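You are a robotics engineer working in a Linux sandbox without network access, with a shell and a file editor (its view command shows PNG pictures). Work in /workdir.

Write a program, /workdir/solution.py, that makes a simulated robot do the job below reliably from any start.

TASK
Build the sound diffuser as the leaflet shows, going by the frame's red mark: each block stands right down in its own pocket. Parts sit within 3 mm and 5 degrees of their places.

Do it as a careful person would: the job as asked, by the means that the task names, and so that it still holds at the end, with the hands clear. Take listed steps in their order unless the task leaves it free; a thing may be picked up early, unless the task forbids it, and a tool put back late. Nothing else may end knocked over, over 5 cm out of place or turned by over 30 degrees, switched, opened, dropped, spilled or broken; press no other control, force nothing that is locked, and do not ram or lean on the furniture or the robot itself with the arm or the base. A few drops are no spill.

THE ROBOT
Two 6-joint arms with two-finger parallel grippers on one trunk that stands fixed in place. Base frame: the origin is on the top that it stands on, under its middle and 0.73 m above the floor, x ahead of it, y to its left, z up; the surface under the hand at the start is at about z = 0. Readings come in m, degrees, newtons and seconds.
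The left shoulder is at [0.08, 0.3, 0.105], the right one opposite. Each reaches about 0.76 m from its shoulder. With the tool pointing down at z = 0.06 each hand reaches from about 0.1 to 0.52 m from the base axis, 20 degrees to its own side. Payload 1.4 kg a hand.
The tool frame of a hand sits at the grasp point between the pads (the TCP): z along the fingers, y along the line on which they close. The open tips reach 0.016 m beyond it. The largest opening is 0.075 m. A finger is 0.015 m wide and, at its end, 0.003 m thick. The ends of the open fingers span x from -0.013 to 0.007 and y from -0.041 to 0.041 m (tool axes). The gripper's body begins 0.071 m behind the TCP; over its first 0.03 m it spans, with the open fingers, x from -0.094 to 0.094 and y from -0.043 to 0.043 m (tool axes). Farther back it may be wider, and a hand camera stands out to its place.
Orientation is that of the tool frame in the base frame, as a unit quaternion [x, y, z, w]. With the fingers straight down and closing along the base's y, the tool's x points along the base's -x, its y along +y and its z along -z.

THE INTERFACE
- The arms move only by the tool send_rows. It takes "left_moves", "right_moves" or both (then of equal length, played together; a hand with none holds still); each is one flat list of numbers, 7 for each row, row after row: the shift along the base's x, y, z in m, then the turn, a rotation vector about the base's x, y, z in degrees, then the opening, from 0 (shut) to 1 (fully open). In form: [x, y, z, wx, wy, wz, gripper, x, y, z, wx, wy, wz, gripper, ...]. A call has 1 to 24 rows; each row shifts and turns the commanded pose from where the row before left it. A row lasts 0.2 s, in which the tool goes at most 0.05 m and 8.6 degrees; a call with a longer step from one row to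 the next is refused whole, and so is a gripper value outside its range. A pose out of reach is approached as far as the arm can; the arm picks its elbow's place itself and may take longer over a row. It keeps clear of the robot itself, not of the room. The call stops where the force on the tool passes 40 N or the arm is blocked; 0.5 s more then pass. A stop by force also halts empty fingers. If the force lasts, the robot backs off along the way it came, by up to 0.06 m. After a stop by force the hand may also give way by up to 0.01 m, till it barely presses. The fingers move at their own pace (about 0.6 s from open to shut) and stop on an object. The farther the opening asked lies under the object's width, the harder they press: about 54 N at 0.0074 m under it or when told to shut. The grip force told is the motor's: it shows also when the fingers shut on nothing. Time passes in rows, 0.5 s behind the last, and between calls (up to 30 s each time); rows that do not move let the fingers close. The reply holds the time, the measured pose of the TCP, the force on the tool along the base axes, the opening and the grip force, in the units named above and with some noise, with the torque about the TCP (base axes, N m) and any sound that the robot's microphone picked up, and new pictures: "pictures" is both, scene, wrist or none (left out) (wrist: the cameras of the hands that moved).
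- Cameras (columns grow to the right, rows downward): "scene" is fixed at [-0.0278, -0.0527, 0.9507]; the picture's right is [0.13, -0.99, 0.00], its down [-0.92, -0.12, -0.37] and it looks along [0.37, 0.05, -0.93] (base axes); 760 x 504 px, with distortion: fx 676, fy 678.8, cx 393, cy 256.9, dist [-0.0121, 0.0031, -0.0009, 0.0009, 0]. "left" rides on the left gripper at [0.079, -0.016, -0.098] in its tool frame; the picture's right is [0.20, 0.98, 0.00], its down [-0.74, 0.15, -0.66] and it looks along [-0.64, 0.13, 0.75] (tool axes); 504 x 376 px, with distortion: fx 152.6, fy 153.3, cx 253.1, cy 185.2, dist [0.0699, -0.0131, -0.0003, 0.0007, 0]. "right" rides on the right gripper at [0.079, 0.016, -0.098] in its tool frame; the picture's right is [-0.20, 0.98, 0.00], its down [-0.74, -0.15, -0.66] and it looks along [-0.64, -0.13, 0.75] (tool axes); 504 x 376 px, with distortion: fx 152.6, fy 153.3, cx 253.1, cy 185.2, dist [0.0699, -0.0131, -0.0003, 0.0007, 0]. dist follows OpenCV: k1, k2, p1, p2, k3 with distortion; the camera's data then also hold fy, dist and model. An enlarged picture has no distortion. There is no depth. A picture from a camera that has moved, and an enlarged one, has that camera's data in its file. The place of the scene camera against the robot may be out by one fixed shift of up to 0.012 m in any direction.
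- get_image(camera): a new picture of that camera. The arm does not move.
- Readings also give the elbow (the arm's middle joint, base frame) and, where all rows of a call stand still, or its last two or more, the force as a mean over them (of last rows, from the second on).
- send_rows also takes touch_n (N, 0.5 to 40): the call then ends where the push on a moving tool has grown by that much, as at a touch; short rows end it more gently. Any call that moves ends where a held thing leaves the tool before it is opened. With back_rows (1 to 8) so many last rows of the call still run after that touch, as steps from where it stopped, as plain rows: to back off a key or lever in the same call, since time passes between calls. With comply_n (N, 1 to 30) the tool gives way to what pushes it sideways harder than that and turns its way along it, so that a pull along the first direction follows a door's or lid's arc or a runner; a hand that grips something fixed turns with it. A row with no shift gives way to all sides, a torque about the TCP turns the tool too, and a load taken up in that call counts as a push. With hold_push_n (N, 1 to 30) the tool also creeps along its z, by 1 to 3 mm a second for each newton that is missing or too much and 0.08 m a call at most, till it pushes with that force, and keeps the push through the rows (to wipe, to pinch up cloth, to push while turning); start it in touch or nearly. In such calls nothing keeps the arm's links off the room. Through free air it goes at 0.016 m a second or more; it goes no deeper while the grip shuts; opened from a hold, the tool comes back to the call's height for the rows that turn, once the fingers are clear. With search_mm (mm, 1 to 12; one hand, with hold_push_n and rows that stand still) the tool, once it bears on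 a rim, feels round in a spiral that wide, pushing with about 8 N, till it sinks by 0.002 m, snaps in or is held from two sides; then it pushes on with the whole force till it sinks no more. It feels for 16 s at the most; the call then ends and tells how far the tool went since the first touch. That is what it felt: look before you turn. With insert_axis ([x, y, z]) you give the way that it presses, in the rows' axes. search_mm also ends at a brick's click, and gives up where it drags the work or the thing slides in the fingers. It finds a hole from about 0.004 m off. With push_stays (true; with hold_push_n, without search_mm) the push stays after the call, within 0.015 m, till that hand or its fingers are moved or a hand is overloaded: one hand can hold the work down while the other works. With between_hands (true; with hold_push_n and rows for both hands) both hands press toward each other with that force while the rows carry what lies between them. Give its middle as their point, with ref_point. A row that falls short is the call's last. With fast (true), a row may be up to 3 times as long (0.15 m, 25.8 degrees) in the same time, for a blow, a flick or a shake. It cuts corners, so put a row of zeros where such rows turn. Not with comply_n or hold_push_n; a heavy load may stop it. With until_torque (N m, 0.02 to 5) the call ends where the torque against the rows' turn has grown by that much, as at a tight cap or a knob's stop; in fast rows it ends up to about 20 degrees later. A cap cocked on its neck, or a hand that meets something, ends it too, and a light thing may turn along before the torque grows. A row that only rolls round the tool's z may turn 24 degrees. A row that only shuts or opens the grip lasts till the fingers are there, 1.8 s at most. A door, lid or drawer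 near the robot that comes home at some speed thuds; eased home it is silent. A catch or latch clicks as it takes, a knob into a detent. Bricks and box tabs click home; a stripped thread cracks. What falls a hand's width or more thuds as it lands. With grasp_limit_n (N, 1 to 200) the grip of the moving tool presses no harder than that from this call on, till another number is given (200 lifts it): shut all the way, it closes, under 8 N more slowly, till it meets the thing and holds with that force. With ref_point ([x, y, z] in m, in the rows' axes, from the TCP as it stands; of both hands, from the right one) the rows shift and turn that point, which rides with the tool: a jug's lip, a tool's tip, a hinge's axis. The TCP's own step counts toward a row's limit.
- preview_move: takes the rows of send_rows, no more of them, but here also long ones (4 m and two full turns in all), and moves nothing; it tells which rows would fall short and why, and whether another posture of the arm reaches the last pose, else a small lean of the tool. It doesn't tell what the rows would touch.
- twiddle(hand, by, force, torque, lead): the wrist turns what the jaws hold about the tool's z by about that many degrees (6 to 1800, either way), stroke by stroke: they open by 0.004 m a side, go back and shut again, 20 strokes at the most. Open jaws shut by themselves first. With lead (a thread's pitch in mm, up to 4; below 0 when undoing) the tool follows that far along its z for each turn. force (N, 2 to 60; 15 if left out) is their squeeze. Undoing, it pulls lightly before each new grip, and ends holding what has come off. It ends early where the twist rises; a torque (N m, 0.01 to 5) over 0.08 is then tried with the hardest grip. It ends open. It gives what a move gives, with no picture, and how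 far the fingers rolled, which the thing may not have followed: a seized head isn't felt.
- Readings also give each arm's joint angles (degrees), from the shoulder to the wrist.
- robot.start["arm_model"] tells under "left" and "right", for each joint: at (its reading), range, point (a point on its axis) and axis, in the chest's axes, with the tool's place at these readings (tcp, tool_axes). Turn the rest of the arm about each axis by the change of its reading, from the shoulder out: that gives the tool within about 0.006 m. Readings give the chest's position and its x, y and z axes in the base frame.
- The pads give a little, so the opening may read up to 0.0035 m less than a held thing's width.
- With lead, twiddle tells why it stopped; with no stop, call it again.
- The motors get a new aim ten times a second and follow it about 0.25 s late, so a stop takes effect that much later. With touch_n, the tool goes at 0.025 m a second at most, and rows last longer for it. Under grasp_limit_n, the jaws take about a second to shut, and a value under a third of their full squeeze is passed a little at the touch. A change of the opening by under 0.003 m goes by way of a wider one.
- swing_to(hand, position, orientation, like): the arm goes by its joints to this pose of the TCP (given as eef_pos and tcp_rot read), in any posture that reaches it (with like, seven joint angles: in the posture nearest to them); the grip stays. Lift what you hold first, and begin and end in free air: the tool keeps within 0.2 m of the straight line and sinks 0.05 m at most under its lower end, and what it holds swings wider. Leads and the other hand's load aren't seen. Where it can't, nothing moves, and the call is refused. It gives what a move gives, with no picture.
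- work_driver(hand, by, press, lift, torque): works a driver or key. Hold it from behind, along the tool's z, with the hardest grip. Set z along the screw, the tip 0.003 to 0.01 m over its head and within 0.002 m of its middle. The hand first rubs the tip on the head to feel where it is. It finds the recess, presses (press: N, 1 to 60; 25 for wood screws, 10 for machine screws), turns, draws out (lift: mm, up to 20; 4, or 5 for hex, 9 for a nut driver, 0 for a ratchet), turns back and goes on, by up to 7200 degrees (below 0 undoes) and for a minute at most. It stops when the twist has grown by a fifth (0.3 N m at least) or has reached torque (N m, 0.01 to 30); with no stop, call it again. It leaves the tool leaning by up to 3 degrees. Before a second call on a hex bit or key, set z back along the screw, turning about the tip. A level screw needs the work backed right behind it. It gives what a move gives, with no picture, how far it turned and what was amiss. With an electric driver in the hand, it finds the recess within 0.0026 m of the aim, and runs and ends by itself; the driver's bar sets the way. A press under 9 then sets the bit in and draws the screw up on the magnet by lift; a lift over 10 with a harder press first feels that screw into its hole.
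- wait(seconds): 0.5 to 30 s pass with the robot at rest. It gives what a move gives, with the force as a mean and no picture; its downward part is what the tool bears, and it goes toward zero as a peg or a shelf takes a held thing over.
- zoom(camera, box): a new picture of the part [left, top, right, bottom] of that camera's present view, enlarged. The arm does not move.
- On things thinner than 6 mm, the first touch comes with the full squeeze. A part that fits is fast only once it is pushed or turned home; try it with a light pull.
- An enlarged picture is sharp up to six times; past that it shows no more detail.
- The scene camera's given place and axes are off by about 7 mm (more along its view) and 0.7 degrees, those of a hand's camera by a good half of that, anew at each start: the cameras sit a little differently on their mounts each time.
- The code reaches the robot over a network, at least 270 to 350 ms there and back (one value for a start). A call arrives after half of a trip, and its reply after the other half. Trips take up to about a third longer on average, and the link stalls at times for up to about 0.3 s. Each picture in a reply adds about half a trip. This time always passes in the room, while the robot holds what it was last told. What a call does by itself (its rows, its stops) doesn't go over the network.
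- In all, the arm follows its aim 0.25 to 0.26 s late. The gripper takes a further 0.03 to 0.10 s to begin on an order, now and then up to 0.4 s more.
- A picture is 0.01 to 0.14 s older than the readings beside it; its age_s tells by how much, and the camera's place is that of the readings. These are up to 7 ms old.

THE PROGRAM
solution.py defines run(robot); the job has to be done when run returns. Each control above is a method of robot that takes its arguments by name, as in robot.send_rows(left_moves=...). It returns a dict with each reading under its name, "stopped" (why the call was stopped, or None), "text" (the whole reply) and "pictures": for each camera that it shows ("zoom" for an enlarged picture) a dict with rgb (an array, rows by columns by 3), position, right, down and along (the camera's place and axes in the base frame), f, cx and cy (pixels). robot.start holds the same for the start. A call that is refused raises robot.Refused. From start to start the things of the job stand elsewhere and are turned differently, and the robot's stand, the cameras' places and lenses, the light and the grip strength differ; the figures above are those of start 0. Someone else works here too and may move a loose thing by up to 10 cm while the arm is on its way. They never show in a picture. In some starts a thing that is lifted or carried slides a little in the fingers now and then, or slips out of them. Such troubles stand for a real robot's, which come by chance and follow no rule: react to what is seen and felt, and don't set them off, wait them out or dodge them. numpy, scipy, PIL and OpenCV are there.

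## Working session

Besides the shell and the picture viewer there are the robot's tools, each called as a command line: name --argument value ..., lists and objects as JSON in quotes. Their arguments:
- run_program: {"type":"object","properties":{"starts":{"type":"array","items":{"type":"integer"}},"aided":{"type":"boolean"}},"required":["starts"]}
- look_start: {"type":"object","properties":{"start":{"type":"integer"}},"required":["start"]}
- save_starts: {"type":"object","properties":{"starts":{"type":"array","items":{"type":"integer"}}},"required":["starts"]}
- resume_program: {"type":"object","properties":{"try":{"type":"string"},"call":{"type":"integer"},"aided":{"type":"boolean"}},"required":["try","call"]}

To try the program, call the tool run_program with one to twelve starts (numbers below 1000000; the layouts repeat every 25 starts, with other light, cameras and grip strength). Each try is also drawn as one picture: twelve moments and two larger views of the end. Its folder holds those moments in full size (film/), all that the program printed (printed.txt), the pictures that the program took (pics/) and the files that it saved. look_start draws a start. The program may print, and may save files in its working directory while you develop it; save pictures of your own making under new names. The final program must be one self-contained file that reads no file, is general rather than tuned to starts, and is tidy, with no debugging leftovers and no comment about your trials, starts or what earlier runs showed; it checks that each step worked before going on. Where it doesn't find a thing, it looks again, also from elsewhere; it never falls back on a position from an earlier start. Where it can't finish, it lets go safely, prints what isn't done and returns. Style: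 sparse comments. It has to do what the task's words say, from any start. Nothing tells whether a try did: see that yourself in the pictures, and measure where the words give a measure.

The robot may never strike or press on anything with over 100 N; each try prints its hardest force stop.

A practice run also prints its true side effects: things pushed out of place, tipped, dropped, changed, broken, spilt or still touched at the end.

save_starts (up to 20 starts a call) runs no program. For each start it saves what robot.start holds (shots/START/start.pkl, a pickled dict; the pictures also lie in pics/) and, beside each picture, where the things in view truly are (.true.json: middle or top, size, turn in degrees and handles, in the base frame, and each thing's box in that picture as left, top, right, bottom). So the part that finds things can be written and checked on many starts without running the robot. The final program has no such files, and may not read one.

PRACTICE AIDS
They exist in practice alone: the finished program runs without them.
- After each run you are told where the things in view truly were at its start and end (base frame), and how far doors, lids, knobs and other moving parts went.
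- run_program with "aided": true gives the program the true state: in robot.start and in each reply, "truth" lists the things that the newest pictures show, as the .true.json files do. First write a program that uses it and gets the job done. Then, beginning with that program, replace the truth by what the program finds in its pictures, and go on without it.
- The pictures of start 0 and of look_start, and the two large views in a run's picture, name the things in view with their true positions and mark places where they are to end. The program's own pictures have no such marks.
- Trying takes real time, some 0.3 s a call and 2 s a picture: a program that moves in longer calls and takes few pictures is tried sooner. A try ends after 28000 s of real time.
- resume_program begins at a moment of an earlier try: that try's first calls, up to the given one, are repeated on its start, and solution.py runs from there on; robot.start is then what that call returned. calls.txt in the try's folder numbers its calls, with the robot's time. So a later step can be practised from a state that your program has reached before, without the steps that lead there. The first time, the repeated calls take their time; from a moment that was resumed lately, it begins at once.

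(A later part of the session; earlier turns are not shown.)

```bash
cd /workdir && cat src/world.py src/find.py
```

```text
# ---------------------------------------------------------------- what is known

SLACK = spread(0.25, 0.9)
PARK = {"left": np.array([15, -15, 85, 80, 0, 0]) * RAD, "right": np.array([-15, -15, 85, 80, 0, 0]) * RAD}
SEEN, GONE = 0.45, 0.3
HERE = np.eye(4)


class Trouble(Exception):
    """A step did not work out; the work goes on from a fresh look."""


class Thing:
    """T is the pose in the axes of the parent: the room, a hand's name or the frame."""

    def __init__(self, kind, index):
        self.kind, self.index = kind, index
        self.T, self.parent, self.pocket = HERE, None, None
        self.known = False
        self.score = self.failures = 0


class World:
    """A Kalman filter over the arms' and cameras' errors and the poses of all things."""

    def __init__(self, start):
        self.kin = {h: Kinematics(start["arm_model"][h], np.array(start["chest position"])) for h in HANDS}
        self.reading = {h: read_pose(start, h) for h in HANDS}
        self.eye = {h: inv(self.reading[h]) @ camera_pose(start["pictures"][h]) for h in HANDS}
        self.tint = {camera: table_tint(pic["rgb"]) for camera, pic in start["pictures"].items()}
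        self.size = 0
        self.joints, self.base, self.mount, self.slack = ({h: self.claim(n) for h in HANDS} for n in (5, 6, 6, 6))
        self.mount["scene"] = self.claim(6)
        self.frame = Thing(FRAME, self.claim(6))
        self.blocks = [Thing(kind, self.claim(6)) for kind in range(4) for _ in range(4)]
        self.fingers = {h: Thing(FINGERS, self.claim(6)) for h in HANDS}
        self.leaflets, self.zones = [], []
        self.sightings, self.mishaps = {h: 0 for h in HANDS}, {h: [] for h in HANDS}
        self.x, self.P = np.zeros(self.size), np.zeros((self.size, self.size))
        self.restart(self.mount["scene"], spread(0.8, 10))
        for h in HANDS:
            self.restart(self.joints[h], np.array([0.5, 0.7, 2.5, 2.5, 2.2]) * RAD)
            self.restart(self.base[h], spread(0.8, [9, 7, 6]))
            self.restart(self.mount[h], spread(0.45, [3, 3, 5]))
            self.set(self.fingers[h], np.eye(4), spread(0.4, 0.5), h)

    def claim(self, n):
        self.size += n
        return np.arange(self.size - n, self.size)

    def restart(self, index, sigma):
        self.P[index], self.P[:, index] = 0, 0
        self.P[index, index] = np.square(sigma)

    def loosen(self, thing, sigma):
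        self.P[thing.index, thing.index] += np.square(sigma)

    def set(self, thing, T, sigma, parent=None):
        thing.T, thing.parent, thing.known, thing.pocket = T, parent, True, None
        self.x[thing.index] = 0
        self.restart(thing.index, sigma)

    def forget(self, thing):
        """Its last place is kept as a hint for the search."""
        self.set(thing, self.pose(thing), spread(0, 0))
        thing.known = False

    def things(self):
        return [t for t in [self.frame] + self.blocks if t.known]

    def load(self, hand):
        return next((b for b in self.blocks if b.parent == hand), None)

    def parked(self, hand):
        return apart(self.reading[hand], self.kin[hand].forward(PARK[hand]))[0] < 0.03

    def calibrated(self, hand):
        return self.sightings[hand] >= 2

    def foot(self, hand):
        return np.r_[self.kin[hand].base, 0]

    def stand(self, hand):
        return nudged(np.eye(4), self.x[self.base[hand]], self.foot(hand))

    def tool_at(self, hand, q):
        """The true pose of the tool at these motor angles."""
        return self.stand(hand) @ self.kin[hand].forward(q + np.r_[0, self.x[self.joints[hand]]])

    def angles(self, hand, T, room=2 * RAD):
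        """The motor angles that bring the tool to T, or None."""
        kin = self.kin[hand]
        q = kin.inverse(inv(self.stand(hand)) @ T)
        q[1:] -= self.x[self.joints[hand]]
        return q if kin.room(q) >= room else None

    def tool(self, hand, reading=None):
        q = self.kin[hand].inverse(self.reading[hand] if reading is None else reading)
        return nudged(self.tool_at(hand, q), self.x[self.slack[hand]])

    def motor_pose(self, hand, T):
        """The reading at which the tool would truly be at T, near the present posture."""
        q = self.angles(hand, nudged(T, -self.x[self.slack[hand]]), -RAD)
        if q is None:
            raise Trouble("out of reach")
        return self.kin[hand].forward(q)

    def mounted(self, hand):
        return self.eye[hand] @ nudged(np.eye(4), self.x[self.mount[hand]])

    def camera(self, pic):
        if pic.camera == "scene":
            return nudged(pic.told, self.x[self.mount["scene"]])
        return self.tool(pic.camera, pic.reading) @ self.mounted(pic.camera)

    def local(self, thing):
        return nudged(thing.T, self.x[thing.index])

    def pose(self, thing):
        if thing.parent is None:
            return self.local(thing)
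        return (self.tool(thing.parent) if thing.parent in HANDS else self.pose(thing.parent)) @ self.local(thing)

    def depends(self, item):
        """The entries of the state that a hand, the scene camera or a thing hangs on."""
        if item is None:
            return np.zeros(0, int)
        if item in HANDS:
            return np.r_[self.joints[item], self.base[item], self.slack[item], self.mount[item]]
        return self.mount[item] if item == "scene" else np.r_[item.index, self.depends(item.parent)]

    def solids(self, without=()):
        return ([(FINE[t.kind].boxes, self.pose(t)) for t in self.things() if t not in without]
                + [(LEAFLET[None], T) for T in self.leaflets])

    def overlaps(self, kind, T):
        pts = apply(T, np.r_[0.8 * block_points(kind), np.zeros((1, 3))])
        return pts[:, 2].min() < 0 or any(box_distance(pts, S, boxes[0]).min() < 0 for boxes, S in self.solids())

    def new_posture(self, hand):
        """Forgets the play that the joints had at the last posture."""
        self.x[self.slack[hand]] = 0
        self.restart(self.slack[hand], SLACK)

    def link(self, pic, thing):
        """How the thing seems to turn and shift in the picture with each entry of the state."""
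        T, A = self.pose(thing), np.zeros((6, self.size))
        for i in np.union1d(self.depends(pic.camera), self.depends(thing)):
            self.x[i] += 1e-6
            S = pic.T @ inv(self.camera(pic)) @ self.pose(thing)
            self.x[i] -= 1e-6
            D = S[:3, :3] @ T[:3, :3].T
            A[:, i] = np.r_[D[2, 1], D[0, 2], D[1, 0], S[:3, 3] - T[:3, 3]] / 1e-6
        return A

    def sight(self, pic, thing, upset=np.zeros(6), least=SEEN):
        """Fits the thing to the picture and learns from it; upset is how far it may have been shifted.
        True if it is seen, False if it is not there, None if the picture cannot tell."""
        held, before = thing.parent == pic.camera, self.x.copy()
        solids = [] if thing.kind == FINGERS else self.solids([thing])
        pic.T = self.camera(pic)
        if pic.judge(thing.kind, self.pose(thing), solids, held)[1] < 0.15:
            return None
        upset_P = self.P.copy()
        upset_P[thing.index, thing.index] += np.square(upset)
        choices = [self.P, upset_P]
        for last in (False, True):
            T, A = self.pose(thing), self.link(pic, thing)
            doubts = [A @ P @ A.T + 1e-12 * np.eye(6) for P in choices]
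            nudge, H, pull = pic.fit(thing.kind, T, doubts[-1], solids, held)
            thing.score, shown = pic.judge(thing.kind, nudged(T, nudge), solids, held)
            if thing.score < least or shown < 0.15:
                self.x = before
                pic.T = self.camera(pic)
                return False if thing.score < GONE and shown > 0.6 else None
            shrink = [np.linalg.inv(np.eye(6) + H @ D) for D in doubts]
            k = np.argmax([pull @ D @ M @ pull + np.linalg.slogdet(M)[1] - 8 * j
                           for j, (D, M) in enumerate(zip(doubts, shrink))])
            choices = [choices[k]]
            gain = choices[0] @ A.T @ shrink[k]
            self.x = self.x + gain @ pull
            pic.T = self.camera(pic)
            if last or np.abs(nudge / spread(1, 5)).max() < 1:
                break
        P = choices[0] - gain @ H @ A @ choices[0]
        self.P = (P + P.T) / 2
        return True


def read_pose(reply, hand):
    return pose(Rotation.from_quat(reply[hand + "_tcp_rot"]).as_matrix(), reply[hand + "_eef_pos"])


# ---------------------------------------------------------------- finding things

UPRIGHT, LYING = np.eye(3), turns(Y, math.pi / 2)


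def grid(low, high, step):
    return np.stack(np.meshgrid(*map(np.arange, low, high, np.broadcast_to(step, len(low)))), -1).reshape(-1, len(low))


def turned_at(places, axes):
    """Poses with each of the axes at each of the places."""
    return pose(np.tile(axes, (len(places), 1, 1)), np.repeat(places, len(axes), 0))


def match_many(pic, kind, poses, tolerance):
    parts = [pic.match(COARSE[kind], poses[k:k + 1500], tolerance) for k in range(0, len(poses), 1500)]
    return np.concatenate(parts, 1) if parts else np.zeros((2, 0))


def peaks(poses, score, least, count, spacing):
    """The best poses, no two of them close together."""
    found = []
    while len(found) < count and len(score) and score.max() > least:
        found.append(poses[score.argmax()])
        score = score * (np.linalg.norm(poses[:, :3, 3] - found[-1][:3, 3], axis=1) > spacing)
    return found


def frame_guesses(pic, least=0.2):
    """Poses of the frame that put its mark on something red and fit the picture."""
    places = grid([0.0, -0.8, RIM], [0.6, 0.8, RIM + 1e-3], 0.004)
    like, in_view = pic.colour_at(places, RED)
    places = places[(like > 0.5) & in_view]
    places = places[RANDOM.permutation(len(places))[:250]]
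    poses = turned_at(places, turns(Z, np.arange(0, 360, 5) * RAD)) @ pose(None, [(INNER + OUTER) / 2, 0, -RIM])
    score, shown = match_many(pic, FRAME, poses, 0.008)
    return peaks(poses, score * np.minimum(1, shown / 0.6), least, 4, 0.03)


def support(pictures, kind, T, solids):
    """A function that tells for nudges of T how well all the pictures together bear them out."""
    shape, views = COARSE[kind], []
    for pic in pictures:
        if pic.match(shape, T[None], 0.005)[1][0] > 0.05:
            views.append((pic, pic.unhidden(apply(T, shape.points), solids)))

    def score(xs, tolerance):
        poses = nudge_all(T, xs)
        total, weight = np.zeros(len(xs)), np.full(len(xs), 0.3)
        for pic, clear in views:
            good, shown = pic.match(shape, poses, max(tolerance, 0.002), clear)
            w = shown ** 2 * (0.3 + good)
            total, weight = total + w * good, weight + w
        return total / weight

    return score


def refine(pictures, kind, T, solids, step, tolerance):
    score = support(pictures, kind, T, solids)
    T = nudged(T, home_in(score, np.r_[np.zeros((1, 6)), RANDOM.normal(size=(60, 6)) * step], step, tolerance, 5))
    return support(pictures, kind, T, solids)(np.zeros((1, 6)), 0.002)[0], T


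def find_leaflets(pictures, middle):
    """Sheets that lean back behind the frame: paper inside their lower and side edges, none outside."""
    lower, sides = grid([-0.19], [0.2], 0.038)[:, 0], grid([0.02], [0.2], 0.035)[:, 0]
    points = []
    for sign, d in ((1, 0.004), (1, 0.012), (1, 0.03), (-1, -0.004), (-1, -0.012), (-1, -0.03)):
        points += [(min(d, 0) * 0.9, y, max(d, d / 2), sign) for y in lower]
        points += [(0, side * (0.21 - d), z, sign) for z in sides for side in (1, -1)]
    points = np.array(points)

    def score(poses):
        pts, total = points[:, :3] @ poses[:, :3, :3].transpose(0, 2, 1) + poses[:, None, :3, 3], 0
        for pic in pictures:
            paper, in_view = pic.colour_at(pts, PAPER)
            table = pic.colour_at(pts, TABLE)[0]
            total += (in_view * np.where(points[:, 3] > 0, paper - 2 * table, table / 2 - paper)).mean(1)
        return total

    places = grid([middle[0] + 0.05, middle[1] - 0.8, 0], [0.7, middle[1] + 0.8, 1e-3], [0.008, 0.016, 1])
    poses = turned_at(places, turns(Y, np.array([LEAFLET_LEAN])))
    step, found = spread([0, 0, 1.5], [5, 10, 0]), []
    for T in peaks(poses, score(poses), 0.03, 4, 0.42):
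        T = nudged(T, home_in(lambda xs, _: score(nudge_all(T, xs)), np.zeros((8, 6)), step, 0))
        found.append((score(T[None])[0], T))
    return found


def block_guesses(pic, kind, places, axes, solids):
    """The likeliest poses of a block in one picture, from these middles and turns."""
    around = np.r_[[[0, 0, 0]], 0.009 * AXES, -0.009 * AXES]
    like, in_view = pic.colour_at(places[:, None] + around, kind)
    places = places[in_view[:, 0] & ((like * in_view).sum(1) > 0.55 * in_view.sum(1))]
    places = places[pic.unhidden(places, solids)]
    poses = turned_at(places, axes)
    score, shown = match_many(pic, kind, poses, 0.004)
    return peaks(poses, score * np.minimum(1, shown / 0.6), 0.35, 5, 0.02)


def table_fits(pictures, kind, lying, y, solids):
    """Scores and poses of blocks that stand, or lie, on the table round y."""
    z = SIDE / 2 if lying else LENGTHS[kind] / 2
    axes = turns(Z, np.arange(0, 180 if lying else 90, 15) * RAD) @ (LYING if lying else UPRIGHT)
    places, guesses = grid([-0.05, y - 0.48, z], [0.7, y + 0.48, z + 1e-3], 0.005), []
    for pic in pictures:
        for T in block_guesses(pic, kind, places, axes, solids):
            if all(apart(T, S)[0] > 0.008 for S in guesses):
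                guesses.append(T)
    return [refine(pictures, kind, T, solids, spread([0, 0, 6], [3, 3, 0]), 0.004) for T in guesses]


def loose_fits(pictures, kind, near, solids):
    """Scores and poses of blocks that have come to rest in any way, where the pictures agree on their colour."""
    places = grid([near[0] - 0.22, near[1] - 0.22, 0.015], [near[0] + 0.22, near[1] + 0.22, 0.16], 0.007)
    places = places[sum(np.prod(pic.colour_at(places, kind), 0) for pic in pictures) > 0.8]
    for boxes, T in solids:
        places = places[box_distance(places, T, boxes[0]) > 0.008]
    votes = np.zeros(len(places))
    for pic in pictures:
        like, in_view = pic.colour_at(places, kind)
        votes += (in_view & pic.unhidden(places, solids)) * np.minimum(like - 0.45, 0.25)
    places, votes = places[votes > 0.25], votes[votes > 0.25]
    tree = KDTree(places)
    mass = np.array([votes[i].sum() for i in tree.query_ball_point(places, 0.02)])
    fits = []
    for T in peaks(pose(None, places), mass, 5, 4, 0.03):
        xs = np.c_[Rotation.random(3000, RANDOM).as_rotvec(), RANDOM.normal(size=(3000, 3)) * 0.006]
        score = support(pictures, kind, T, [])
        for S in nudge_all(T, xs[np.argsort(-score(xs, 0.008))[:6]]):
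            S = refine(pictures, kind, S, solids, spread(8, 5), 0.007)[1]
            fits.append(refine(pictures, kind, S, solids, spread(3, 2), 0.003))
    return fits
```

```bash
cd /workdir && cat src/plan.py src/move.py
```

```text
# ---------------------------------------------------------------- planning

TRAVEL, RUNG = 0.02, 0.01
MAST = np.array([[-0.08, -0.025, 0], [0.015, 0.025, 0.7]])
MAST_FOOT = np.array([[-0.1, -0.05, 0], [0.04, 0.05, 0.09]])
ARM_FOOT = np.array([[-0.036, -0.036, 0], [0.036, 0.036, 0.07]])
# The room that the controller keeps round the shoulder and the upper arm, which turn with the arm.
SHOULDER = np.array([[-0.042, -0.074, 0], [0.026, 0.074, 0.114]])
UPPER_ARM = np.array([[-0.021, -0.043, 0], [0.021, 0.043, 0.27]])


class Planner:
    """Collision checks and paths for one arm, with the things as they are now known."""

    def __init__(self, world, hand, gap, load=None, without=()):
        self.world, self.hand, self.kin = world, hand, world.kin[hand]
        self.points, self.pivot = hand_points(hand, gap), np.zeros((1, 3))
        self.camera_end = len(self.points)
        if load is not None:
            self.pivot = apply(load[1], CORNERS * FINE[load[0]].bounds[1])
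            pts = apply(load[1], block_points(load[0]))
            self.points = np.r_[self.points, np.c_[pts, np.zeros(len(pts))]]
        self.boxes = world.zones + [(np.eye(4), MAST), (np.eye(4), MAST_FOOT)] + [(T, LEAFLET) for T in world.leaflets]
        self.boxes += [(pose(None, world.foot(h)), ARM_FOOT) for h in HANDS]
        self.boxes += [(world.pose(t), FINE[t.kind].bounds) for t in world.things()
                       if t not in without and t.parent not in HANDS]
        other = HANDS[hand == "left"]
        q = world.kin[other].inverse(world.reading[other]) if world.parked(other) else PARK[other]
        skin = hand_points(other, OPENING)
        skin = apply(world.tool_at(other, q), np.r_[skin[::9], skin[-5:]][:, :3])
        self.other = np.r_[arm_balls(world.kin[other], q[None])[0], np.c_[skin, np.full(len(skin), 0.04)]]

    def own_room(self, qs):
        tools, swing = self.kin.forward(qs), turns(Z, qs[:, 0])
        pts = self.points[:, :3] @ tools[:, :3, :3].transpose(0, 2, 1) + tools[:, None, :3, 3]
        low = box_distance((pts - self.world.foot(self.hand)) @ swing, np.eye(4), SHOULDER)
        high = box_distance((pts - self.kin.links(qs)[:, :1]) @ (swing @ turns(Y, qs[:, 1])), np.eye(4), UPPER_ARM)
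        return (np.minimum(low, high) - self.points[:, 3]).min(1)

    def clearance(self, qs):
        """The least distance from anything, for each set of angles."""
        qs, points = np.array(qs), self.points
        tools = self.world.tool_at(self.hand, qs)
        pts = points[:, :3] @ tools[:, :3, :3].transpose(0, 2, 1) + tools[:, None, :3, 3]
        balls = arm_balls(self.kin, qs)
        few = np.r_[0:len(points):5, self.camera_end - 5:self.camera_end]
        least = np.minimum(3 * self.own_room(qs), (pts[..., 2] - points[:, 3]).min(1))
        pts = np.concatenate([pts, balls[:, 3:, :3]], 1)
        radius = np.r_[points[:, 3], balls[0, 3:, 3]]
        few = np.r_[few, len(points):len(radius)]
        for T, box in self.boxes:
            near = np.flatnonzero((box_distance(pts[:, few], T, box) - radius[few]).min(1) < 0.07)
            if len(near):
                least[near] = np.minimum(least[near], (box_distance(pts[near], T, box) - radius).min(1))
        other = np.linalg.norm(pts[:, few, None] - self.other[:, :3], axis=3) - self.other[:, 3]
        return np.minimum(least, (other.min(2) - radius[few]).min(1) - 0.01)

    def climb(self, q, rise):
        """Straight up, the fingers swinging outward where the wrist needs it."""
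        path, T = [q], self.world.tool_at(self.hand, q)
        for _ in range(round(rise / RUNG)):
            T = shifted(T, [0, 0, RUNG])
            axis = np.array([math.sin(path[-1][0]), -math.cos(path[-1][0]), 0])
            ends = apply(T, self.pivot)
            about = ends[np.argsort(ends[:, 2])[:4]].mean(0)
            for swing in np.arange(0, 6, 0.5) * RAD:
                S = nudged(T, np.r_[swing * axis, 0, 0, 0], about)
                q = self.world.angles(self.hand, S, min(2 * RAD, self.kin.room(path[0])))
                if q is not None:
                    break
            if q is None:
                break
            path.append(q)
            T = S
        return path

    def line(self, a, b):
        n = int(np.abs((b - a) * [0.5, 0.5, 0.45, 0.3, 0.25, 0.15]).sum() / 0.015) + 1
        return [a + (b - a) * k / n for k in range(n + 1)]

    def column(self, q, rise=0.2):
        """The part of the climb from q that is no tighter than q itself, and the clearance along it."""
        path = self.climb(q, rise)
        room = self.clearance(path)
        tight = np.flatnonzero(room < min(room[0] - 0.001, 0.002))
        n = tight[0] if len(tight) else len(path)
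        return path[:n], room[:n]

    def route(self, a, b, above=0.0, tries=100):
        """Three legs from a to b: up, across and down, as low as is clear. None if there is no way."""
        height = [self.world.tool_at(self.hand, q)[2, 3] for q in (a, b)]
        columns = [self.column(q, max(height) + 0.16 - z) for q, z in zip((a, b), height)]
        exits = []
        for (path, room), low in zip(columns, (0, round(above / RUNG))):
            if len(room) <= low:
                return None
            clear = low + np.flatnonzero(room[low:] >= min(TRAVEL, room[low:].max()))
            exits.append(np.union1d(clear[::3], clear[-1:]))
        pairs = sorted(((i, j) for i in exits[0] for j in exits[1]),
                       key=lambda p: p[0] + p[1] + 0.5 * abs((height[0] - height[1]) / RUNG + p[0] - p[1]))
        (up, up_room), (down, down_room) = columns

        def clear(path, i, j):
            need = min(TRAVEL - 0.004, up_room[i] - 0.001, max(down_room[j], 0.008) - 0.001)
            return self.clearance(path[1::4] or path).min() >= need and self.clearance(path).min() >= need

        for i, j in pairs:
            across = self.line(up[i], down[j])
            if clear(across, i, j):
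                return [up[:i + 1], across, down[j::-1]]
        for _ in range(tries):
            i, j = pairs[RANDOM.integers(len(pairs))]
            via = (up[i] + down[j]) / 2 + RANDOM.normal(size=6) * [0.2, 0.3, 0.3, 0.3, 0.25, 0.5]
            via[1] -= 0.25
            if self.kin.room(via) > 2 * RAD and self.clearance([via])[0] >= TRAVEL:
                across = self.line(up[i], via) + self.line(via, down[j])[1:]
                if clear(across, i, j):
                    return [up[:i + 1], across, down[j::-1]]
        return None

    def viewpoints(self, target, radius, earlier):
        """Angles from which the hand's camera has a good view of a patch of the table, the best first."""
        qs = RANDOM.uniform(np.array([-125, -45, 45, 30, -50, -112]) * RAD,
                            np.array([125, 45, 145, 84, 50, 112]) * RAD, (20000, 6))
        tools = self.world.tool_at(self.hand, qs)
        cameras = tools @ self.world.mounted(self.hand)
        ray = target - cameras[:, :3, 3]
        c = (ray[:, None] + radius * np.r_[AXES[:2], -AXES[:2], 0.3 * AXES[2:]]) @ cameras[:, :3, :3]
        shown = (np.abs(c[..., 0]) < 1.5 * c[..., 2]) & (c[..., 1] > -1.1 * c[..., 2]) & (c[..., 1] < 0.15 * c[..., 2])
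        distance = np.linalg.norm(ray, axis=1)
        fresh = np.min([np.linalg.norm(cameras[:, :3, 3] - p, axis=1) for p in earlier] + [0 * distance + 0.15], 0)
        merit = 3 * shown.mean(1) - ray[:, 2] / distance - distance + 3 * fresh - 2 * (tools[:, 2, 3] < 0.14)
        for batch in np.argsort(-merit)[:3000].reshape(-1, 50):
            yield from qs[batch[self.clearance(qs[batch]) >= TRAVEL]]


def arm_balls(kin, qs):
    """Spheres along the upper arm (the first five), the forearm and the wrist."""
    shoulder, elbow, end, wrist = kin.links(qs).transpose(1, 0, 2)[:, :, None]
    ahead = np.cross(turns(Z, qs[:, :1])[..., 1], end - wrist) / kin.neck
    t = np.linspace(0, 1, 5)[:, None]
    centres = np.concatenate([shoulder + t * (elbow - shoulder), elbow + t[1:] * (end - elbow),
                              wrist, wrist + 0.06 * ahead], 1)
    return np.dstack([centres, np.tile([0.04] * 4 + [0.05] + [0.04] * 6, (len(qs), 1))])


# ---------------------------------------------------------------- choosing a move

OPEN_GAP, RELEASE_GAP, GATE = 0.055, 0.049, 0.004
PAD = np.array([-0.005, 0, 0.006])
QUARTERS = pose(turns(Z, np.arange(4) * math.pi / 2))
SYMMETRIES = np.r_[QUARTERS, pose(turns(X, math.pi)) @ QUARTERS]


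def holds(kind, leans=(10, 0, 20, 30, 38, -10, -20, -30)):
    """Poses of the tool at the top end of a block, in the block's axes, each with its cost."""
    found = []
    for lean in leans:
        R = tool_axes(0, lean * RAD)
        for depth, cost in ((0.019, 0), (0.013, 1)) if kind else ((0.014, 0), (0.010, 1.5)):
            height = LENGTHS[kind] / 2 - depth - (R @ [0, 0, FINGER[0, 0]])[2]
            found.append((pose(R, [-(R @ PAD)[0], 0, height]), cost + (abs(lean - 10) / 25) ** 2))
    return found


def steep_holds(kind):
    """Holds from a slant, which can stand a lying block up."""
    found = []
    for lean in (46, 52, 58, 64, 70, -40, -46, -52):
        R = tool_axes(0, lean * RAD)
        for side in (0, 0.006, 0.012):
            at = np.array([-math.copysign(side, lean), 0, LENGTHS[kind] / 2 - 0.011])
            found.append((pose(R, at - R @ PAD), 100 * side))
    return found


def side_holds(kind):
    """Holds across a lying block."""
    return [(pose(R, [-0.007, 0, along * LENGTHS[kind]] - R @ PAD), 3 * abs(along) + abs(lean - 100) / 20)
            for lean in (100, 90, 115, 130, 75) for R in [tool_axes(0, lean * RAD)] for along in (0, 0.25, -0.25)]


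class Stop:
    """One end of a move. The block is at seat in the anchor's axes, the tool at hold in the block's."""

    def __init__(self, anchor, seat, hold, cost, pocket=None):
        self.anchor, self.seat, self.hold, self.cost, self.pocket = anchor, seat, hold, cost, pocket
        self.q = self.open = None

    def pose(self, world):
        return world.pose(self.anchor) @ self.seat

    def tool(self, world, rise=0.0):
        return shifted(self.pose(world) @ self.hold, [0, 0, rise])

    def gate(self, world):
        """Where the tool is when the block's foot is just over the rim of its pocket, or the table."""
        return self.tool(world, GATE + (RIM - FLOOR if self.pocket else 0))


def reachable(planner, stops, least, rise):
    """The stops at which the hand has room and from which it can rise straight, the easiest first."""
    world, kept = planner.world, []
    for stop in stops:
        tool = stop.tool(world)
        stop.q = world.angles(planner.hand, tool, 4 * RAD) if tool[2, 2] < -0.3 else None
        if stop.q is not None and world.angles(planner.hand, shifted(tool, [0, 0, rise])) is not None:
            kept.append(stop)
    rooms = planner.clearance([stop.q for stop in kept]) if kept else []
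    for stop, room in zip(kept, rooms):
        stop.cost += max(0, 1 - room / (least + 0.008)) * 3 + max(0, 1 - planner.kin.room(stop.q) / (12 * RAD))
        stop.cost += 3 * sum(np.abs(stop.q - q).max() < 4 * RAD for q in world.mishaps[planner.hand])
    return sorted((stop for stop, room in zip(kept, rooms) if room >= least), key=lambda stop: stop.cost)


def picks(world, hand, block, grips, without=()):
    stops = [Stop(block, turn, hold, cost) for turn in SYMMETRIES for hold, cost in grips]
    return reachable(Planner(world, hand, OPEN_GAP, None, [block, *without]), stops, 0.003, 0.02)


def places(world, hand, goals, grips, without=()):
    """A goal is a pose in the frame's axes, a cost, and a pocket or else None for the table."""
    stops = [Stop(world.frame, seat, hold, cost, pocket)
             for goal, cost, pocket in goals for seat in goal @ QUARTERS for hold, _ in grips]
    return reachable(Planner(world, hand, RELEASE_GAP, None, without), stops, 0.001, 0.03)


def way_in(world, hand, block, stop, without=()):
    """Whether there is a clear column over the stop, for the open hand and for the block in it."""
    if stop.open is None:
        picking, without = stop.anchor is block, [block, *without]
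        q = stop.q if picking else world.angles(hand, stop.gate(world))
        room = Planner(world, hand, SIDE, (block.kind, inv(stop.hold)), without).column(q)[1]
        empty = Planner(world, hand, OPEN_GAP if picking else RELEASE_GAP, None, without).column(stop.q)[1]
        stop.open = room.max() > 0.012 and len(empty) > 3 and empty[3:].max() > 0.012 and (picking or room[0] > -0.002)
    return stop.open


def best_move(world, blocks, goals, grips, without=()):
    """The easiest hand, pick and place that bring one of the blocks to one of the goals, or None."""
    pairs = []
    for hand in filter(world.calibrated, HANDS):
        starts = [start for block in blocks for start in picks(world, hand, block, grips, without)]
        usable = [grip for grip in grips if any(start.hold is grip[0] for start in starts)]
        ends = places(world, hand, goals, usable, [*without, *(blocks if len(blocks) == 1 else [])])
        ways = {pocket: pocket is not None and sum(end.pocket == pocket for end in ends) for _, _, pocket in goals}
        pairs += [(start.cost + end.cost + start.anchor.failures + 0.01 * ways[end.pocket] + 0.3 * world.parked(hand)
                   + 0.2 * abs(start.q[5] - end.q[5]), hand, start, end)
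                  for start in starts for end in ends if end.hold is start.hold]
    routes = 0
    for _, hand, start, end in sorted(pairs, key=lambda pair: pair[0]):
        block = start.anchor
        if way_in(world, hand, block, start, without) and way_in(world, hand, block, end, without):
            carry = Planner(world, hand, SIDE, (block.kind, inv(start.hold)), [block, *without])
            if carry.route(start.q, world.angles(hand, end.gate(world)), tries=20):
                return hand, start, end
            routes += 1
            if routes > 12:
                break
    return None


# ---------------------------------------------------------------- the robot

class Arms:
    """Sends moves, takes pictures and keeps the readings."""

    def __init__(self, robot, world):
        self.robot, self.world = robot, world
        self.grip = {h: OPENING for h in HANDS}
        self.reply = robot.start

    def note(self, reply):
        self.reply = reply
        for h in HANDS:
            self.world.reading[h] = read_pose(reply, h)

    def gap(self, hand):
        return self.reply[hand + "_finger_gap"]

    def q(self, hand):
        return self.world.kin[hand].inverse(self.world.reading[hand])

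    def rows(self, hand, poses):
        rows = []
        for last, T in zip(poses, poses[1:]):
            rows += [*(T[:3, 3] - last[:3, 3]), *(rotvec(T[:3, :3] @ last[:3, :3].T) / RAD), self.grip[hand] / OPENING]
        return {hand + "_moves": [float(v) for v in rows]}

    def send(self, hand, poses, **options):
        """Makes the steps between the motor poses, a row each. Returns why it stopped early, or None."""
        for k in range(0, len(poses) - 1, 24):
            self.note(self.robot.send_rows(**self.rows(hand, poses[k:k + 25]), **options))
            why = self.reply["stopped"] or next((s for s in SHORTFALLS if s in self.reply["text"]), None)
            if why:
                return why
        return None

    def allowed(self, hand, qs):
        """Whether the controller would go through these angles."""
        some = np.unique(np.linspace(0, len(qs) - 1, 25).round().astype(int))
        rows = self.rows(hand, list(self.world.kin[hand].forward(np.array(qs)[some])))
        return "fall short" not in self.robot.preview_move(**rows)["text"]

    def follow(self, hand, legs, step=0.04):
        """Goes along the legs of a route, with a short rest at the end of each."""
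        poses = [self.world.reading[hand]]
        for leg in legs:
            if len(leg) > 1:
                poses += thin([poses[-1], *self.world.kin[hand].forward(np.array(leg[1:]))], step)[1:]
                poses.append(poses[-1])
        why = self.send(hand, poses)
        if why:
            raise Trouble(why)

    def steer(self, hand, T, step=0.015, **options):
        """One straight move toward the true tool pose T."""
        return self.send(hand, thin([self.world.reading[hand], self.world.motor_pose(hand, T)], step), **options)

    def rest(self, hand, **options):
        return self.send(hand, [self.world.reading[hand]] * 3, **options)

    def set_gap(self, hand, gap):
        self.grip[hand] = gap
        self.rest(hand)

    def scene(self):
        return Picture(self.robot.get_image(camera="scene")["pictures"]["scene"], "scene", self.world.tint["scene"])

    def look(self, hand, pts):
        """An enlarged picture of the points from the hand's camera."""
        w, lens = self.world, self.robot.start["pictures"][hand]
        c = apply(inv(w.tool(hand) @ w.mounted(hand)), pts)
        size = np.array(lens["rgb"].shape[1::-1])
        px = np.clip(c[:, :2] / np.maximum(c[:, 2:], 0.02) * lens["f"] + [lens["cx"], lens["cy"]], 0, size)
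        half = size * np.clip((np.ptp(px, axis=0) / size).max(), 0.2, 0.8) / 2
        middle = np.clip((px.min(0) + px.max(0)) / 2, half, size - half)
        box = [int(v) for v in np.r_[middle - half, middle + half]]
        pic = self.robot.zoom(camera=hand, box=box)["pictures"]["zoom"]
        w.reading[hand] = camera_pose(pic) @ inv(w.eye[hand])
        w.new_posture(hand)
        return self.wrap(pic, hand)

    def wrap(self, pic, hand):
        w = self.world
        picture = Picture(pic, hand, w.tint[hand], w.reading[hand], inv(w.mounted(hand)), self.gap(hand))
        picture.T = w.camera(picture)
        return picture


SHORTFALLS = ("out of reach", "robot's body")


def thin(poses, step):
    """As few rows as keep close to the poses and within a row's limits."""
    dense = poses[:1]
    for T in poses[1:]:
        shift, turn = apart(dense[-1], T)
        n = int(max(shift / step, turn / (7.5 * RAD))) + 1
        dense += [blend(dense[-1], T, (k + 1) / n) for k in range(n)]
    rows, i = dense[:1], 0
    while i < len(dense) - 1:
        j = i + 1
        while j < len(dense) - 1:
            shift, turn = apart(dense[i], dense[j + 1])
            bow = apart(blend(dense[i], dense[j + 1], 0.5), blend(dense[(i + j + 1) // 2], dense[(i + j + 2) // 2], 0.5))
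            if shift > step or turn > 7.5 * RAD or bow[0] > 0.003 or bow[1] > 1 * RAD:
                break
            j += 1
        rows.append(dense[j])
        i = j
    return rows
```

```bash
cd /workdir && cat src/job.py
```

```text
# ---------------------------------------------------------------- keeping track of things

UNSEEN_LEAFLETS = (pose(turns(Y, LEAFLET_LEAN), [0.39, 0, 0]), np.array([[0, -1, 0], [0.3, 1, 0.31]]))
UNSEEN_THINGS = (HERE, np.array([[0.12, -1, -1], [1, 1, 0.17]]))
UNSEEN_BLOCKS = (HERE, np.array([[-1, -1, -1], [1, 1, 0.11]]))
# How far a thing may have shifted unnoticed: on the table, in the fingers, in its pocket.
NUDGED, SLID, UNSEATED = spread([0, 0, 4], [5, 5, 0]), spread([1, 5, 1], [3, 0.5, 3]), spread(3, [2, 2, 5])


def around(point, radius, height=0.1):
    return point * [1, 1, 0] + np.r_[radius * AXES[:2], -radius * AXES[:2], height * AXES[2:]]


class Lookout:
    """Moves the hands about and finds the frame, the leaflets and the blocks."""

    def __init__(self, robot):
        self.world = World(robot.start)
        self.arms = Arms(robot, self.world)
        self.eyes, self.spots, self.bare = [], None, None

    def planner(self, hand, *zones):
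        w, block = self.world, self.world.load(hand)
        planner = Planner(w, hand, max(self.arms.grip[hand], self.arms.gap(hand)), block and (block.kind, w.local(block)))
        planner.boxes += zones
        return planner

    def travel(self, planner, q, above=0.0):
        """Goes to the angles q, or to that far above them."""
        hand = planner.hand
        legs = None if q is None else planner.route(self.arms.q(hand), q, above)
        if legs is None:
            raise Trouble("no clear way")
        path = sum(legs, [])
        if planner.own_room(np.array(path)).min() < 0.02 and not self.arms.allowed(hand, path):
            raise Trouble("too near the robot")
        legs[2] = legs[2][:len(legs[2]) - round(above / RUNG)]
        self.arms.follow(hand, legs, 0.03 if self.world.load(hand) else 0.04)

    def rise(self, hand, height):
        self.arms.follow(hand, [self.planner(hand).column(self.arms.q(hand), height)[0]], 0.015)

    def park(self, hand):
        if not self.world.parked(hand):
            self.travel(self.planner(hand, UNSEEN_BLOCKS), PARK[hand])

    def use(self, hand):
        self.park(HANDS[hand == "left"])

    def view(self, hand, target, radius=0.17):
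        """A picture of a patch of the table, from a place not used lately."""
        self.use(hand)
        planner = self.planner(hand, UNSEEN_BLOCKS)
        for q, _ in zip(planner.viewpoints(target * [1, 1, 0], radius, self.eyes[-8:]), range(6)):
            try:
                self.travel(planner, q)
            except Trouble:
                continue
            pic = self.arms.look(hand, around(target, radius + 0.03))
            self.eyes.append(pic.T[:3, 3])
            return pic
        raise Trouble("no place to look from")

    def viewer(self, point):
        w = self.world
        hands = list(filter(w.load, HANDS)) or list(filter(w.calibrated, HANDS)) or HANDS
        return min(hands, key=lambda h: np.linalg.norm(w.foot(h) - point) + 0.08 * w.parked(h))

    def sight_frame(self, pic):
        w = self.world
        seen = w.sight(pic, w.frame, NUDGED, SEEN if w.calibrated(pic.camera) else 0.65)
        w.sightings[pic.camera] += bool(seen)
        return seen

    def find_frame(self, *hints):
        """Returns the picture in which it is found."""
        w = self.world
        hints = [*hints, *(T[:3, 3] for T in frame_guesses(self.arms.scene())[:2])]
        for hint in hints + [np.array([0.3, y, 0]) for y in (0, -0.3, 0.3, -0.15, 0.15, 0)]:
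            pic = self.view(self.viewer(hint), hint)
            for T in frame_guesses(pic, 0.08):
                before = w.x.copy(), w.P.copy(), w.frame.T
                w.set(w.frame, T, spread([0.1, 0.1, 8], [30, 30, 0.3]))
                if w.sight(pic, w.frame, least=0.68):
                    w.sightings[pic.camera] += 1
                    return pic
                w.x, w.P, w.frame.T = before
        raise Trouble("the frame is not found")

    def survey(self):
        w, arms = self.world, self.arms
        w.zones = [UNSEEN_LEAFLETS, UNSEEN_THINGS]
        first = [arms.wrap(arms.robot.start["pictures"][h], h) for h in HANDS]
        for hand, pic in zip(HANDS, first):
            w.sight(pic, w.fingers[hand], least=0.5)
            planner = self.planner(hand)
            up = planner.climb(arms.q(hand), 0.08)
            arms.follow(hand, [up, planner.line(up[-1], PARK[hand])])
        pictures = [self.find_frame()]
        middle = w.pose(w.frame)[:3, 3]
        hands = [h for h in HANDS if abs(w.foot(h)[1] - middle[1]) < 0.55]
        patches = [np.array([x, middle[1] + y, 0]) for x, y in
                   ((0.18, 0.22), (0.42, 0.22), (0.45, 0), (0.42, -0.22), (0.18, -0.22), (0.12, 0))]
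        for hand in sorted(hands, key=w.parked):
            for _ in range(5):
                if not w.calibrated(hand):
                    pictures.append(self.view(hand, middle))
                    self.sight_frame(pictures[-1])
            for patch in patches:
                if hand == min(hands, key=lambda h: np.linalg.norm(w.foot(h) - patch)):
                    pictures.append(self.view(hand, patch))
                    self.sight_frame(pictures[-1])
        self.realign(pictures + first)
        sheets = find_leaflets(pictures + [pic for pic in first if w.calibrated(pic.camera)], middle)
        w.leaflets = [T for score, T in sheets if score > 0.2]
        w.zones = [(HERE, np.array([[0.12, middle[1] + 0.43, -1], [1, 2, 0.19]])),
                   (HERE, np.array([[0.12, -2, -1], [1, middle[1] - 0.45, 0.19]]))]
        self.spots = grid([0.03, middle[1] - 0.38, 0], [0.6, middle[1] + 0.39, 1e-3], 0.02)
        self.search(pictures)
        self.realign(pictures)
        solids, self.bare = w.solids(), 0
        for pic in pictures:
            like, in_view = pic.colour_at(self.spots, TABLE)
            self.bare += (like - 0.25) * (in_view & pic.unhidden(self.spots, solids))

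    def realign(self, pictures):
        for hand in HANDS:
            self.world.new_posture(hand)
        for pic in pictures:
            pic.T = self.world.camera(pic)

    def find_blocks(self, pictures, near=None):
        """Fits the missing blocks: standing ones first, then, near a point, fallen ones."""
        w, found = self.world, []
        y = w.pose(w.frame)[1, 3]
        self.realign(pictures)
        for kind in (TEAL, ORANGE, BROWN, CREAM):
            missing = [b for b in w.blocks if b.kind == kind and not b.known]
            if not missing:
                continue
            solids = w.solids()
            fits = [(*fit, spread([0.1, 0.1, 3], [5, 5, 0.3])) for fit in table_fits(pictures, kind, False, y, solids)]
            if near is not None and sum(fit[0] > 0.75 and not w.overlaps(kind, fit[1]) for fit in fits) < len(missing):
                fits += [(*fit, spread([0.1, 0.1, 3], [5, 5, 0.3])) for fit in table_fits(pictures, kind, True, y, solids)]
                fits += [(score - 0.06, T, spread(3, 4)) for score, T in loose_fits(pictures, kind, near, solids)]
            for score, T, sigma in sorted(fits, key=lambda fit: -fit[0]):
                if missing and score > 0.52 and not w.overlaps(kind, T):
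                    found.append(missing.pop())
                    w.set(found[-1], T, sigma)
        for pic in pictures if found else []:
            w.new_posture(pic.camera)
            for block in found:
                w.sight(pic, block, NUDGED, 0.6)
        self.realign(pictures)

    def search(self, pictures, near=None, views=8):
        """Looks at what has been seen least, or near a point, till all blocks are found."""
        w, spots = self.world, self.spots + [0, 0, 0.02]
        close = np.linalg.norm(spots[:, None] - spots, axis=2) < 0.09
        for k in range(views + 1):
            if len(pictures) > 1:
                self.find_blocks(pictures, near)
            if k == views or all(b.known for b in w.blocks):
                return
            solids = w.solids()
            chance = np.all([box_distance(spots, T, boxes[0]) > 0 for boxes, T in solids], 0) + 0.05
            for pic in pictures:
                chance = chance * (1 - 0.6 * pic.colour_at(spots, TABLE)[1] * pic.unhidden(spots, solids))
            if near is not None:
                chance = (chance + 0.02) * (0.03 + np.exp(-(np.linalg.norm(spots - near * [1, 1, 0], axis=1) / 0.1) ** 2))
            spot = spots[(close @ chance).argmax()]
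            pictures.append(self.view(self.viewer(spot), spot, 0.13))
            self.check(pictures[-1])

    def check(self, pic, *first):
        """Sights what the picture should show, and forgets the loose blocks that are not there."""
        w = self.world
        seen = {thing: w.sight(pic, thing, NUDGED) for thing in first}
        seen[w.frame] = self.sight_frame(pic)
        for block in w.blocks:
            if block.known and block not in seen and block.parent not in HANDS:
                seen[block] = w.sight(pic, block, UNSEATED if block.pocket else NUDGED)
        return seen


# ---------------------------------------------------------------- the job

SQUEEZE = 0.03
FEET = CORNERS[::2]


class Job(Lookout):

    def pockets(self, kind):
        taken = [b.pocket for b in self.world.blocks]
        return [(pocket_pose(r, c), 0, (r, c)) for r in range(4) for c in range(4)
                if PATTERN[r][c] == kind and (r, c) not in taken]

    def clearings(self, block, lying=False, avoid=None):
        """Goals on bare table with room round them, where an arm works at ease."""
        w, spots = self.world, self.spots
        F = w.pose(w.frame)
        room = np.min([box_distance(spots + [0, 0, 0.02], w.pose(t), FINE[t.kind].bounds)
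                       for t in w.things() if t is not block], 0)
        room = np.min([room, KDTree(spots[self.bare < -0.1]).query(spots)[0] + 0.01,
                       *(box_distance(spots + [0, 0, 0.02], T, LEAFLET) - 0.04 for T in w.leaflets)], 0)
        reach = np.min([np.abs(np.linalg.norm(spots - w.foot(h), axis=1) - 0.3) for h in HANDS if w.calibrated(h)], 0)
        merit = 1 + 20 * np.minimum(room, 0.08) - 3 * reach - 2 * np.linalg.norm(spots - F[:3, 3], axis=1)
        merit *= room > (LENGTHS[block.kind] / 2 + 0.025 if lying else 0.042)
        if avoid is not None:
            merit *= np.linalg.norm(spots - avoid * [1, 1, 0], axis=1) > 0.14
        goals = []
        for k, T in enumerate(peaks(pose(None, spots), merit, 0, 8, 0.05)):
            if lying:
                foot = min((w.foot(h) for h in HANDS if w.calibrated(h)), key=lambda p: np.linalg.norm(p - T[:3, 3]))
                heading = math.atan2(T[1, 3] - foot[1], T[0, 3] - foot[0])
                turned = [pose(turns(Z, heading + a) @ LYING, [0, 0, SIDE / 2]) for a in (0, math.pi)]
            else:
                turned = [pose(turns(Z, a * RAD), [0, 0, LENGTHS[block.kind] / 2]) for a in (0, 30, 60)]
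            goals += [(inv(F) @ T @ S, 0.3 * k, None) for S in turned]
        return goals

    def choose(self):
        """The next move, in the leaflet's order."""
        w = self.world
        for kind in range(4):
            blocks = [b for b in w.blocks if b.kind == kind and b.known and not b.pocket and b.failures < 8]
            move = blocks and (best_move(w, blocks, self.pockets(kind), holds(kind)) or self.detour(blocks))
            if move:
                return move
        return None

    def detour(self, blocks):
        """A move onto the table that makes way for a move into a pocket."""
        w = self.world
        for block in sorted(blocks, key=lambda b: b.failures):
            kind, T = block.kind, w.pose(block)
            grips = holds(kind) + steep_holds(kind)
            move = best_move(w, [block], self.clearings(block), grips)
            if not move and abs(T[2, 2]) < 0.9:
                move = best_move(w, [block], self.clearings(block, True), side_holds(kind))
            near = [b for b in w.blocks if b.known and not b.pocket and 0 < apart(w.pose(b), T)[0] < 0.15]
            near.sort(key=lambda b: apart(w.pose(b), T)[0])
            for others in [[b] for b in near] + [near] * (len(near) > 1):
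                if not move and best_move(w, [block], self.clearings(block), grips + side_holds(kind), others):
                    for other in others:
                        move = move or best_move(w, [other], self.clearings(other, avoid=T[:3, 3]), holds(other.kind))
            if move:
                block.failures += 1
                return move
        return None

    def pick(self, hand, stop):
        w, arms, block = self.world, self.arms, stop.anchor
        planned = stop.pose(w)

        def grasp(rise):
            q = w.angles(hand, stop.tool(w), 0)
            if q is None:
                raise Trouble("the block is out of reach")
            return w.tool_at(hand, self.planner(hand).climb(q, rise)[-1])

        def look(radius):
            seen = self.check(arms.look(hand, around(planned[:3, 3], radius, 2 * planned[2, 3])), block)
            gone = [b for b in w.blocks if seen.get(b) is False and not b.pocket] + [block] * (not seen[block])
            for b in gone:
                w.forget(b)
            if gone or apart(stop.pose(w), planned)[0] > 0.02:
                raise Trouble("a block is not where it was")

        self.use(hand)
        arms.grip[hand] = OPEN_GAP
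        self.travel(self.planner(hand), stop.q, 0.06)
        look(0.13)
        arms.steer(hand, grasp(0.03))
        look(0.06)
        for rise in (0.01, 0):
            if arms.steer(hand, grasp(rise), touch_n=12):
                raise Trouble("the fingers have met something")
        arms.set_gap(hand, SQUEEZE)
        if not 0.036 < arms.gap(hand) < 0.045:
            raise Trouble("the grip has failed")
        held, ideal = inv(w.tool(hand)) @ stop.pose(w), inv(stop.hold)
        tip = rotvec(held[:3, :3] @ ideal[:3, :3].T) * [0, 1, 0]
        w.set(block, pose(rot(tip) @ ideal[:3, :3], held[:3, 3] * [1, 0, 1]), spread([1, 2, 1], [2, 0.7, 2]), hand)

    def sight_load(self, hand, stop):
        """One picture of the held block and its goal."""
        w, block = self.world, self.world.load(hand)
        outline = apply(w.pose(block), CORNERS * FINE[block.kind].bounds[1])
        pic = self.arms.look(hand, np.r_[outline, around(stop.pose(w)[:3, 3], 0.08, 0)])
        if not (w.sight(pic, block, SLID) or w.sight(pic, block, 4 * SLID)):
            raise Trouble("the block is not seen in the hand")
        stop.hold = inv(w.local(block))
        if not self.check(pic)[w.frame] and stop.pocket:
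            self.find_frame(w.pose(w.frame)[:3, 3])
            raise Trouble("the frame was not where it had been")

    def foot(self, hand, stop):
        """How far the held block's lower corners are to the side of their goal at most, and how high over it."""
        w, block = self.world, self.world.load(hand)
        ends = CORNERS * FINE[block.kind].bounds[1]
        goal = apply(stop.pose(w), ends)
        off = (apply(w.pose(block), ends) - goal)[np.argsort(goal[:, 2])[:4]] @ w.pose(w.frame)[:3, :3]
        return np.abs(off[:, :2]).max(), off[:, 2].mean()

    def insert(self, hand, stop):
        w, arms, depth = self.world, self.arms, RIM - FLOOR
        for _ in range(3):
            for height in (0.024, 0.019):
                arms.steer(hand, stop.tool(w, height))
            self.sight_load(hand, stop)
            for _ in range(5):
                side, height = self.foot(hand, stop)
                if side < 0.0006 and height < 0.02:
                    break
                arms.steer(hand, stop.tool(w, np.clip(height - 0.001, 0.015, 0.018)))
            arms.steer(hand, stop.tool(w, -0.003), touch_n=8)
            self.sight_load(hand, stop)
            if self.foot(hand, stop)[1] > 0.002:
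                arms.rest(hand, hold_push_n=10, search_mm=4, insert_axis=[0, 0, -1])
                self.sight_load(hand, stop)
            if self.foot(hand, stop)[1] < depth / 3:
                return
            arms.steer(hand, shifted(w.tool(hand), [0, 0, 0.015]))
            self.sight_load(hand, stop)
        raise Trouble("the block does not go in")

    def set_down(self, hand, stop):
        w, arms = self.world, self.arms
        arms.steer(hand, stop.tool(w, 0.008))
        for _ in range(3):
            touched = arms.steer(hand, stop.tool(w, -0.004), touch_n=7)
            if not touched or self.foot(hand, stop)[1] < 0.004:
                return
        raise Trouble("the block does not reach the table")

    def place(self, hand, stop):
        w, arms, block = self.world, self.arms, self.world.load(hand)
        stop.hold = planned = inv(w.local(block))
        self.travel(self.planner(hand), w.angles(hand, stop.gate(w), 0), 0.02)
        self.sight_load(hand, stop)
        shift, turn = apart(stop.hold, planned)
        if shift > 0.005 or turn > 5 * RAD:
            raise Trouble("the block has slid in the fingers")
        (self.insert if stop.pocket else self.set_down)(hand, stop)
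        arms.set_gap(hand, RELEASE_GAP)
        if stop.pocket:
            w.set(block, stop.seat, spread([0.2, 0.2, 1], [0.5, 0.5, 0.2]), w.frame)
            block.pocket = stop.pocket
        else:
            w.set(block, stop.pose(w), spread([0.1, 0.1, 3], [3, 3, 0.3]))
        self.rise(hand, 0.05)
        seen = self.check(arms.look(hand, around(stop.pose(w)[:3, 3], 0.1)))
        if not seen[block] or stop.pocket and not self.seated(block):
            w.forget(block)
            raise Trouble("the block is not where it was put")

    def seated(self, block):
        T = inv(pocket_pose(*block.pocket)) @ self.world.local(block)
        return np.linalg.norm(T[:3, 3]) < 0.0028 and abs(T[2, 2]) > math.cos(3.5 * RAD)

    def new_goal(self, hand):
        """Where the block in the hand can go as it is now held."""
        w, block = self.world, self.world.load(hand)
        grips = [(inv(w.local(block)), 0)]
        due = all(b.pocket for b in w.blocks if b.kind < block.kind) and block.failures % 3 != 2
        for goals in [self.pockets(block.kind)] * due + [self.clearings(block), self.clearings(block, True)]:
            for stop in places(w, hand, goals, grips):
                if way_in(w, hand, block, stop):
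                    return stop
        return None

    def step(self):
        """Does one move. False when there is none left."""
        w, arms = self.world, self.arms
        hand = next(filter(w.load, HANDS), None)
        lost = [b for b in w.blocks if not b.known and b.failures < 8]
        if hand:
            block, start, end = w.load(hand), None, self.new_goal(hand)
            if end is None:
                return False
        elif lost:
            self.search([], lost[0].T[:3, 3] if lost[0].T is not HERE else None)
            lost[0].failures += 3 * (not lost[0].known)
            return True
        else:
            move = self.choose()
            if move is None:
                return False
            hand, start, end = move
            block = start.anchor
        try:
            if start:
                self.pick(hand, start)
            self.place(hand, end)
        except Trouble as trouble:
            print(f"{NAMES[block.kind]} block: {trouble}")
            block.failures += 1
            w.mishaps[hand].append((end if w.load(hand) or not start else start).q)
            if w.load(hand) and arms.gap(hand) < 0.036:
                w.forget(block)
            if not w.load(hand):
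                arms.set_gap(hand, OPEN_GAP)
                self.rise(hand, 0.06)
        return True

    def work(self):
        self.survey()
        for _ in range(70):
            try:
                if not self.step():
                    break
            except Trouble as trouble:
                print(trouble)
        for hand in HANDS:
            self.park(hand)


def run(robot):
    Job(robot).work()
```

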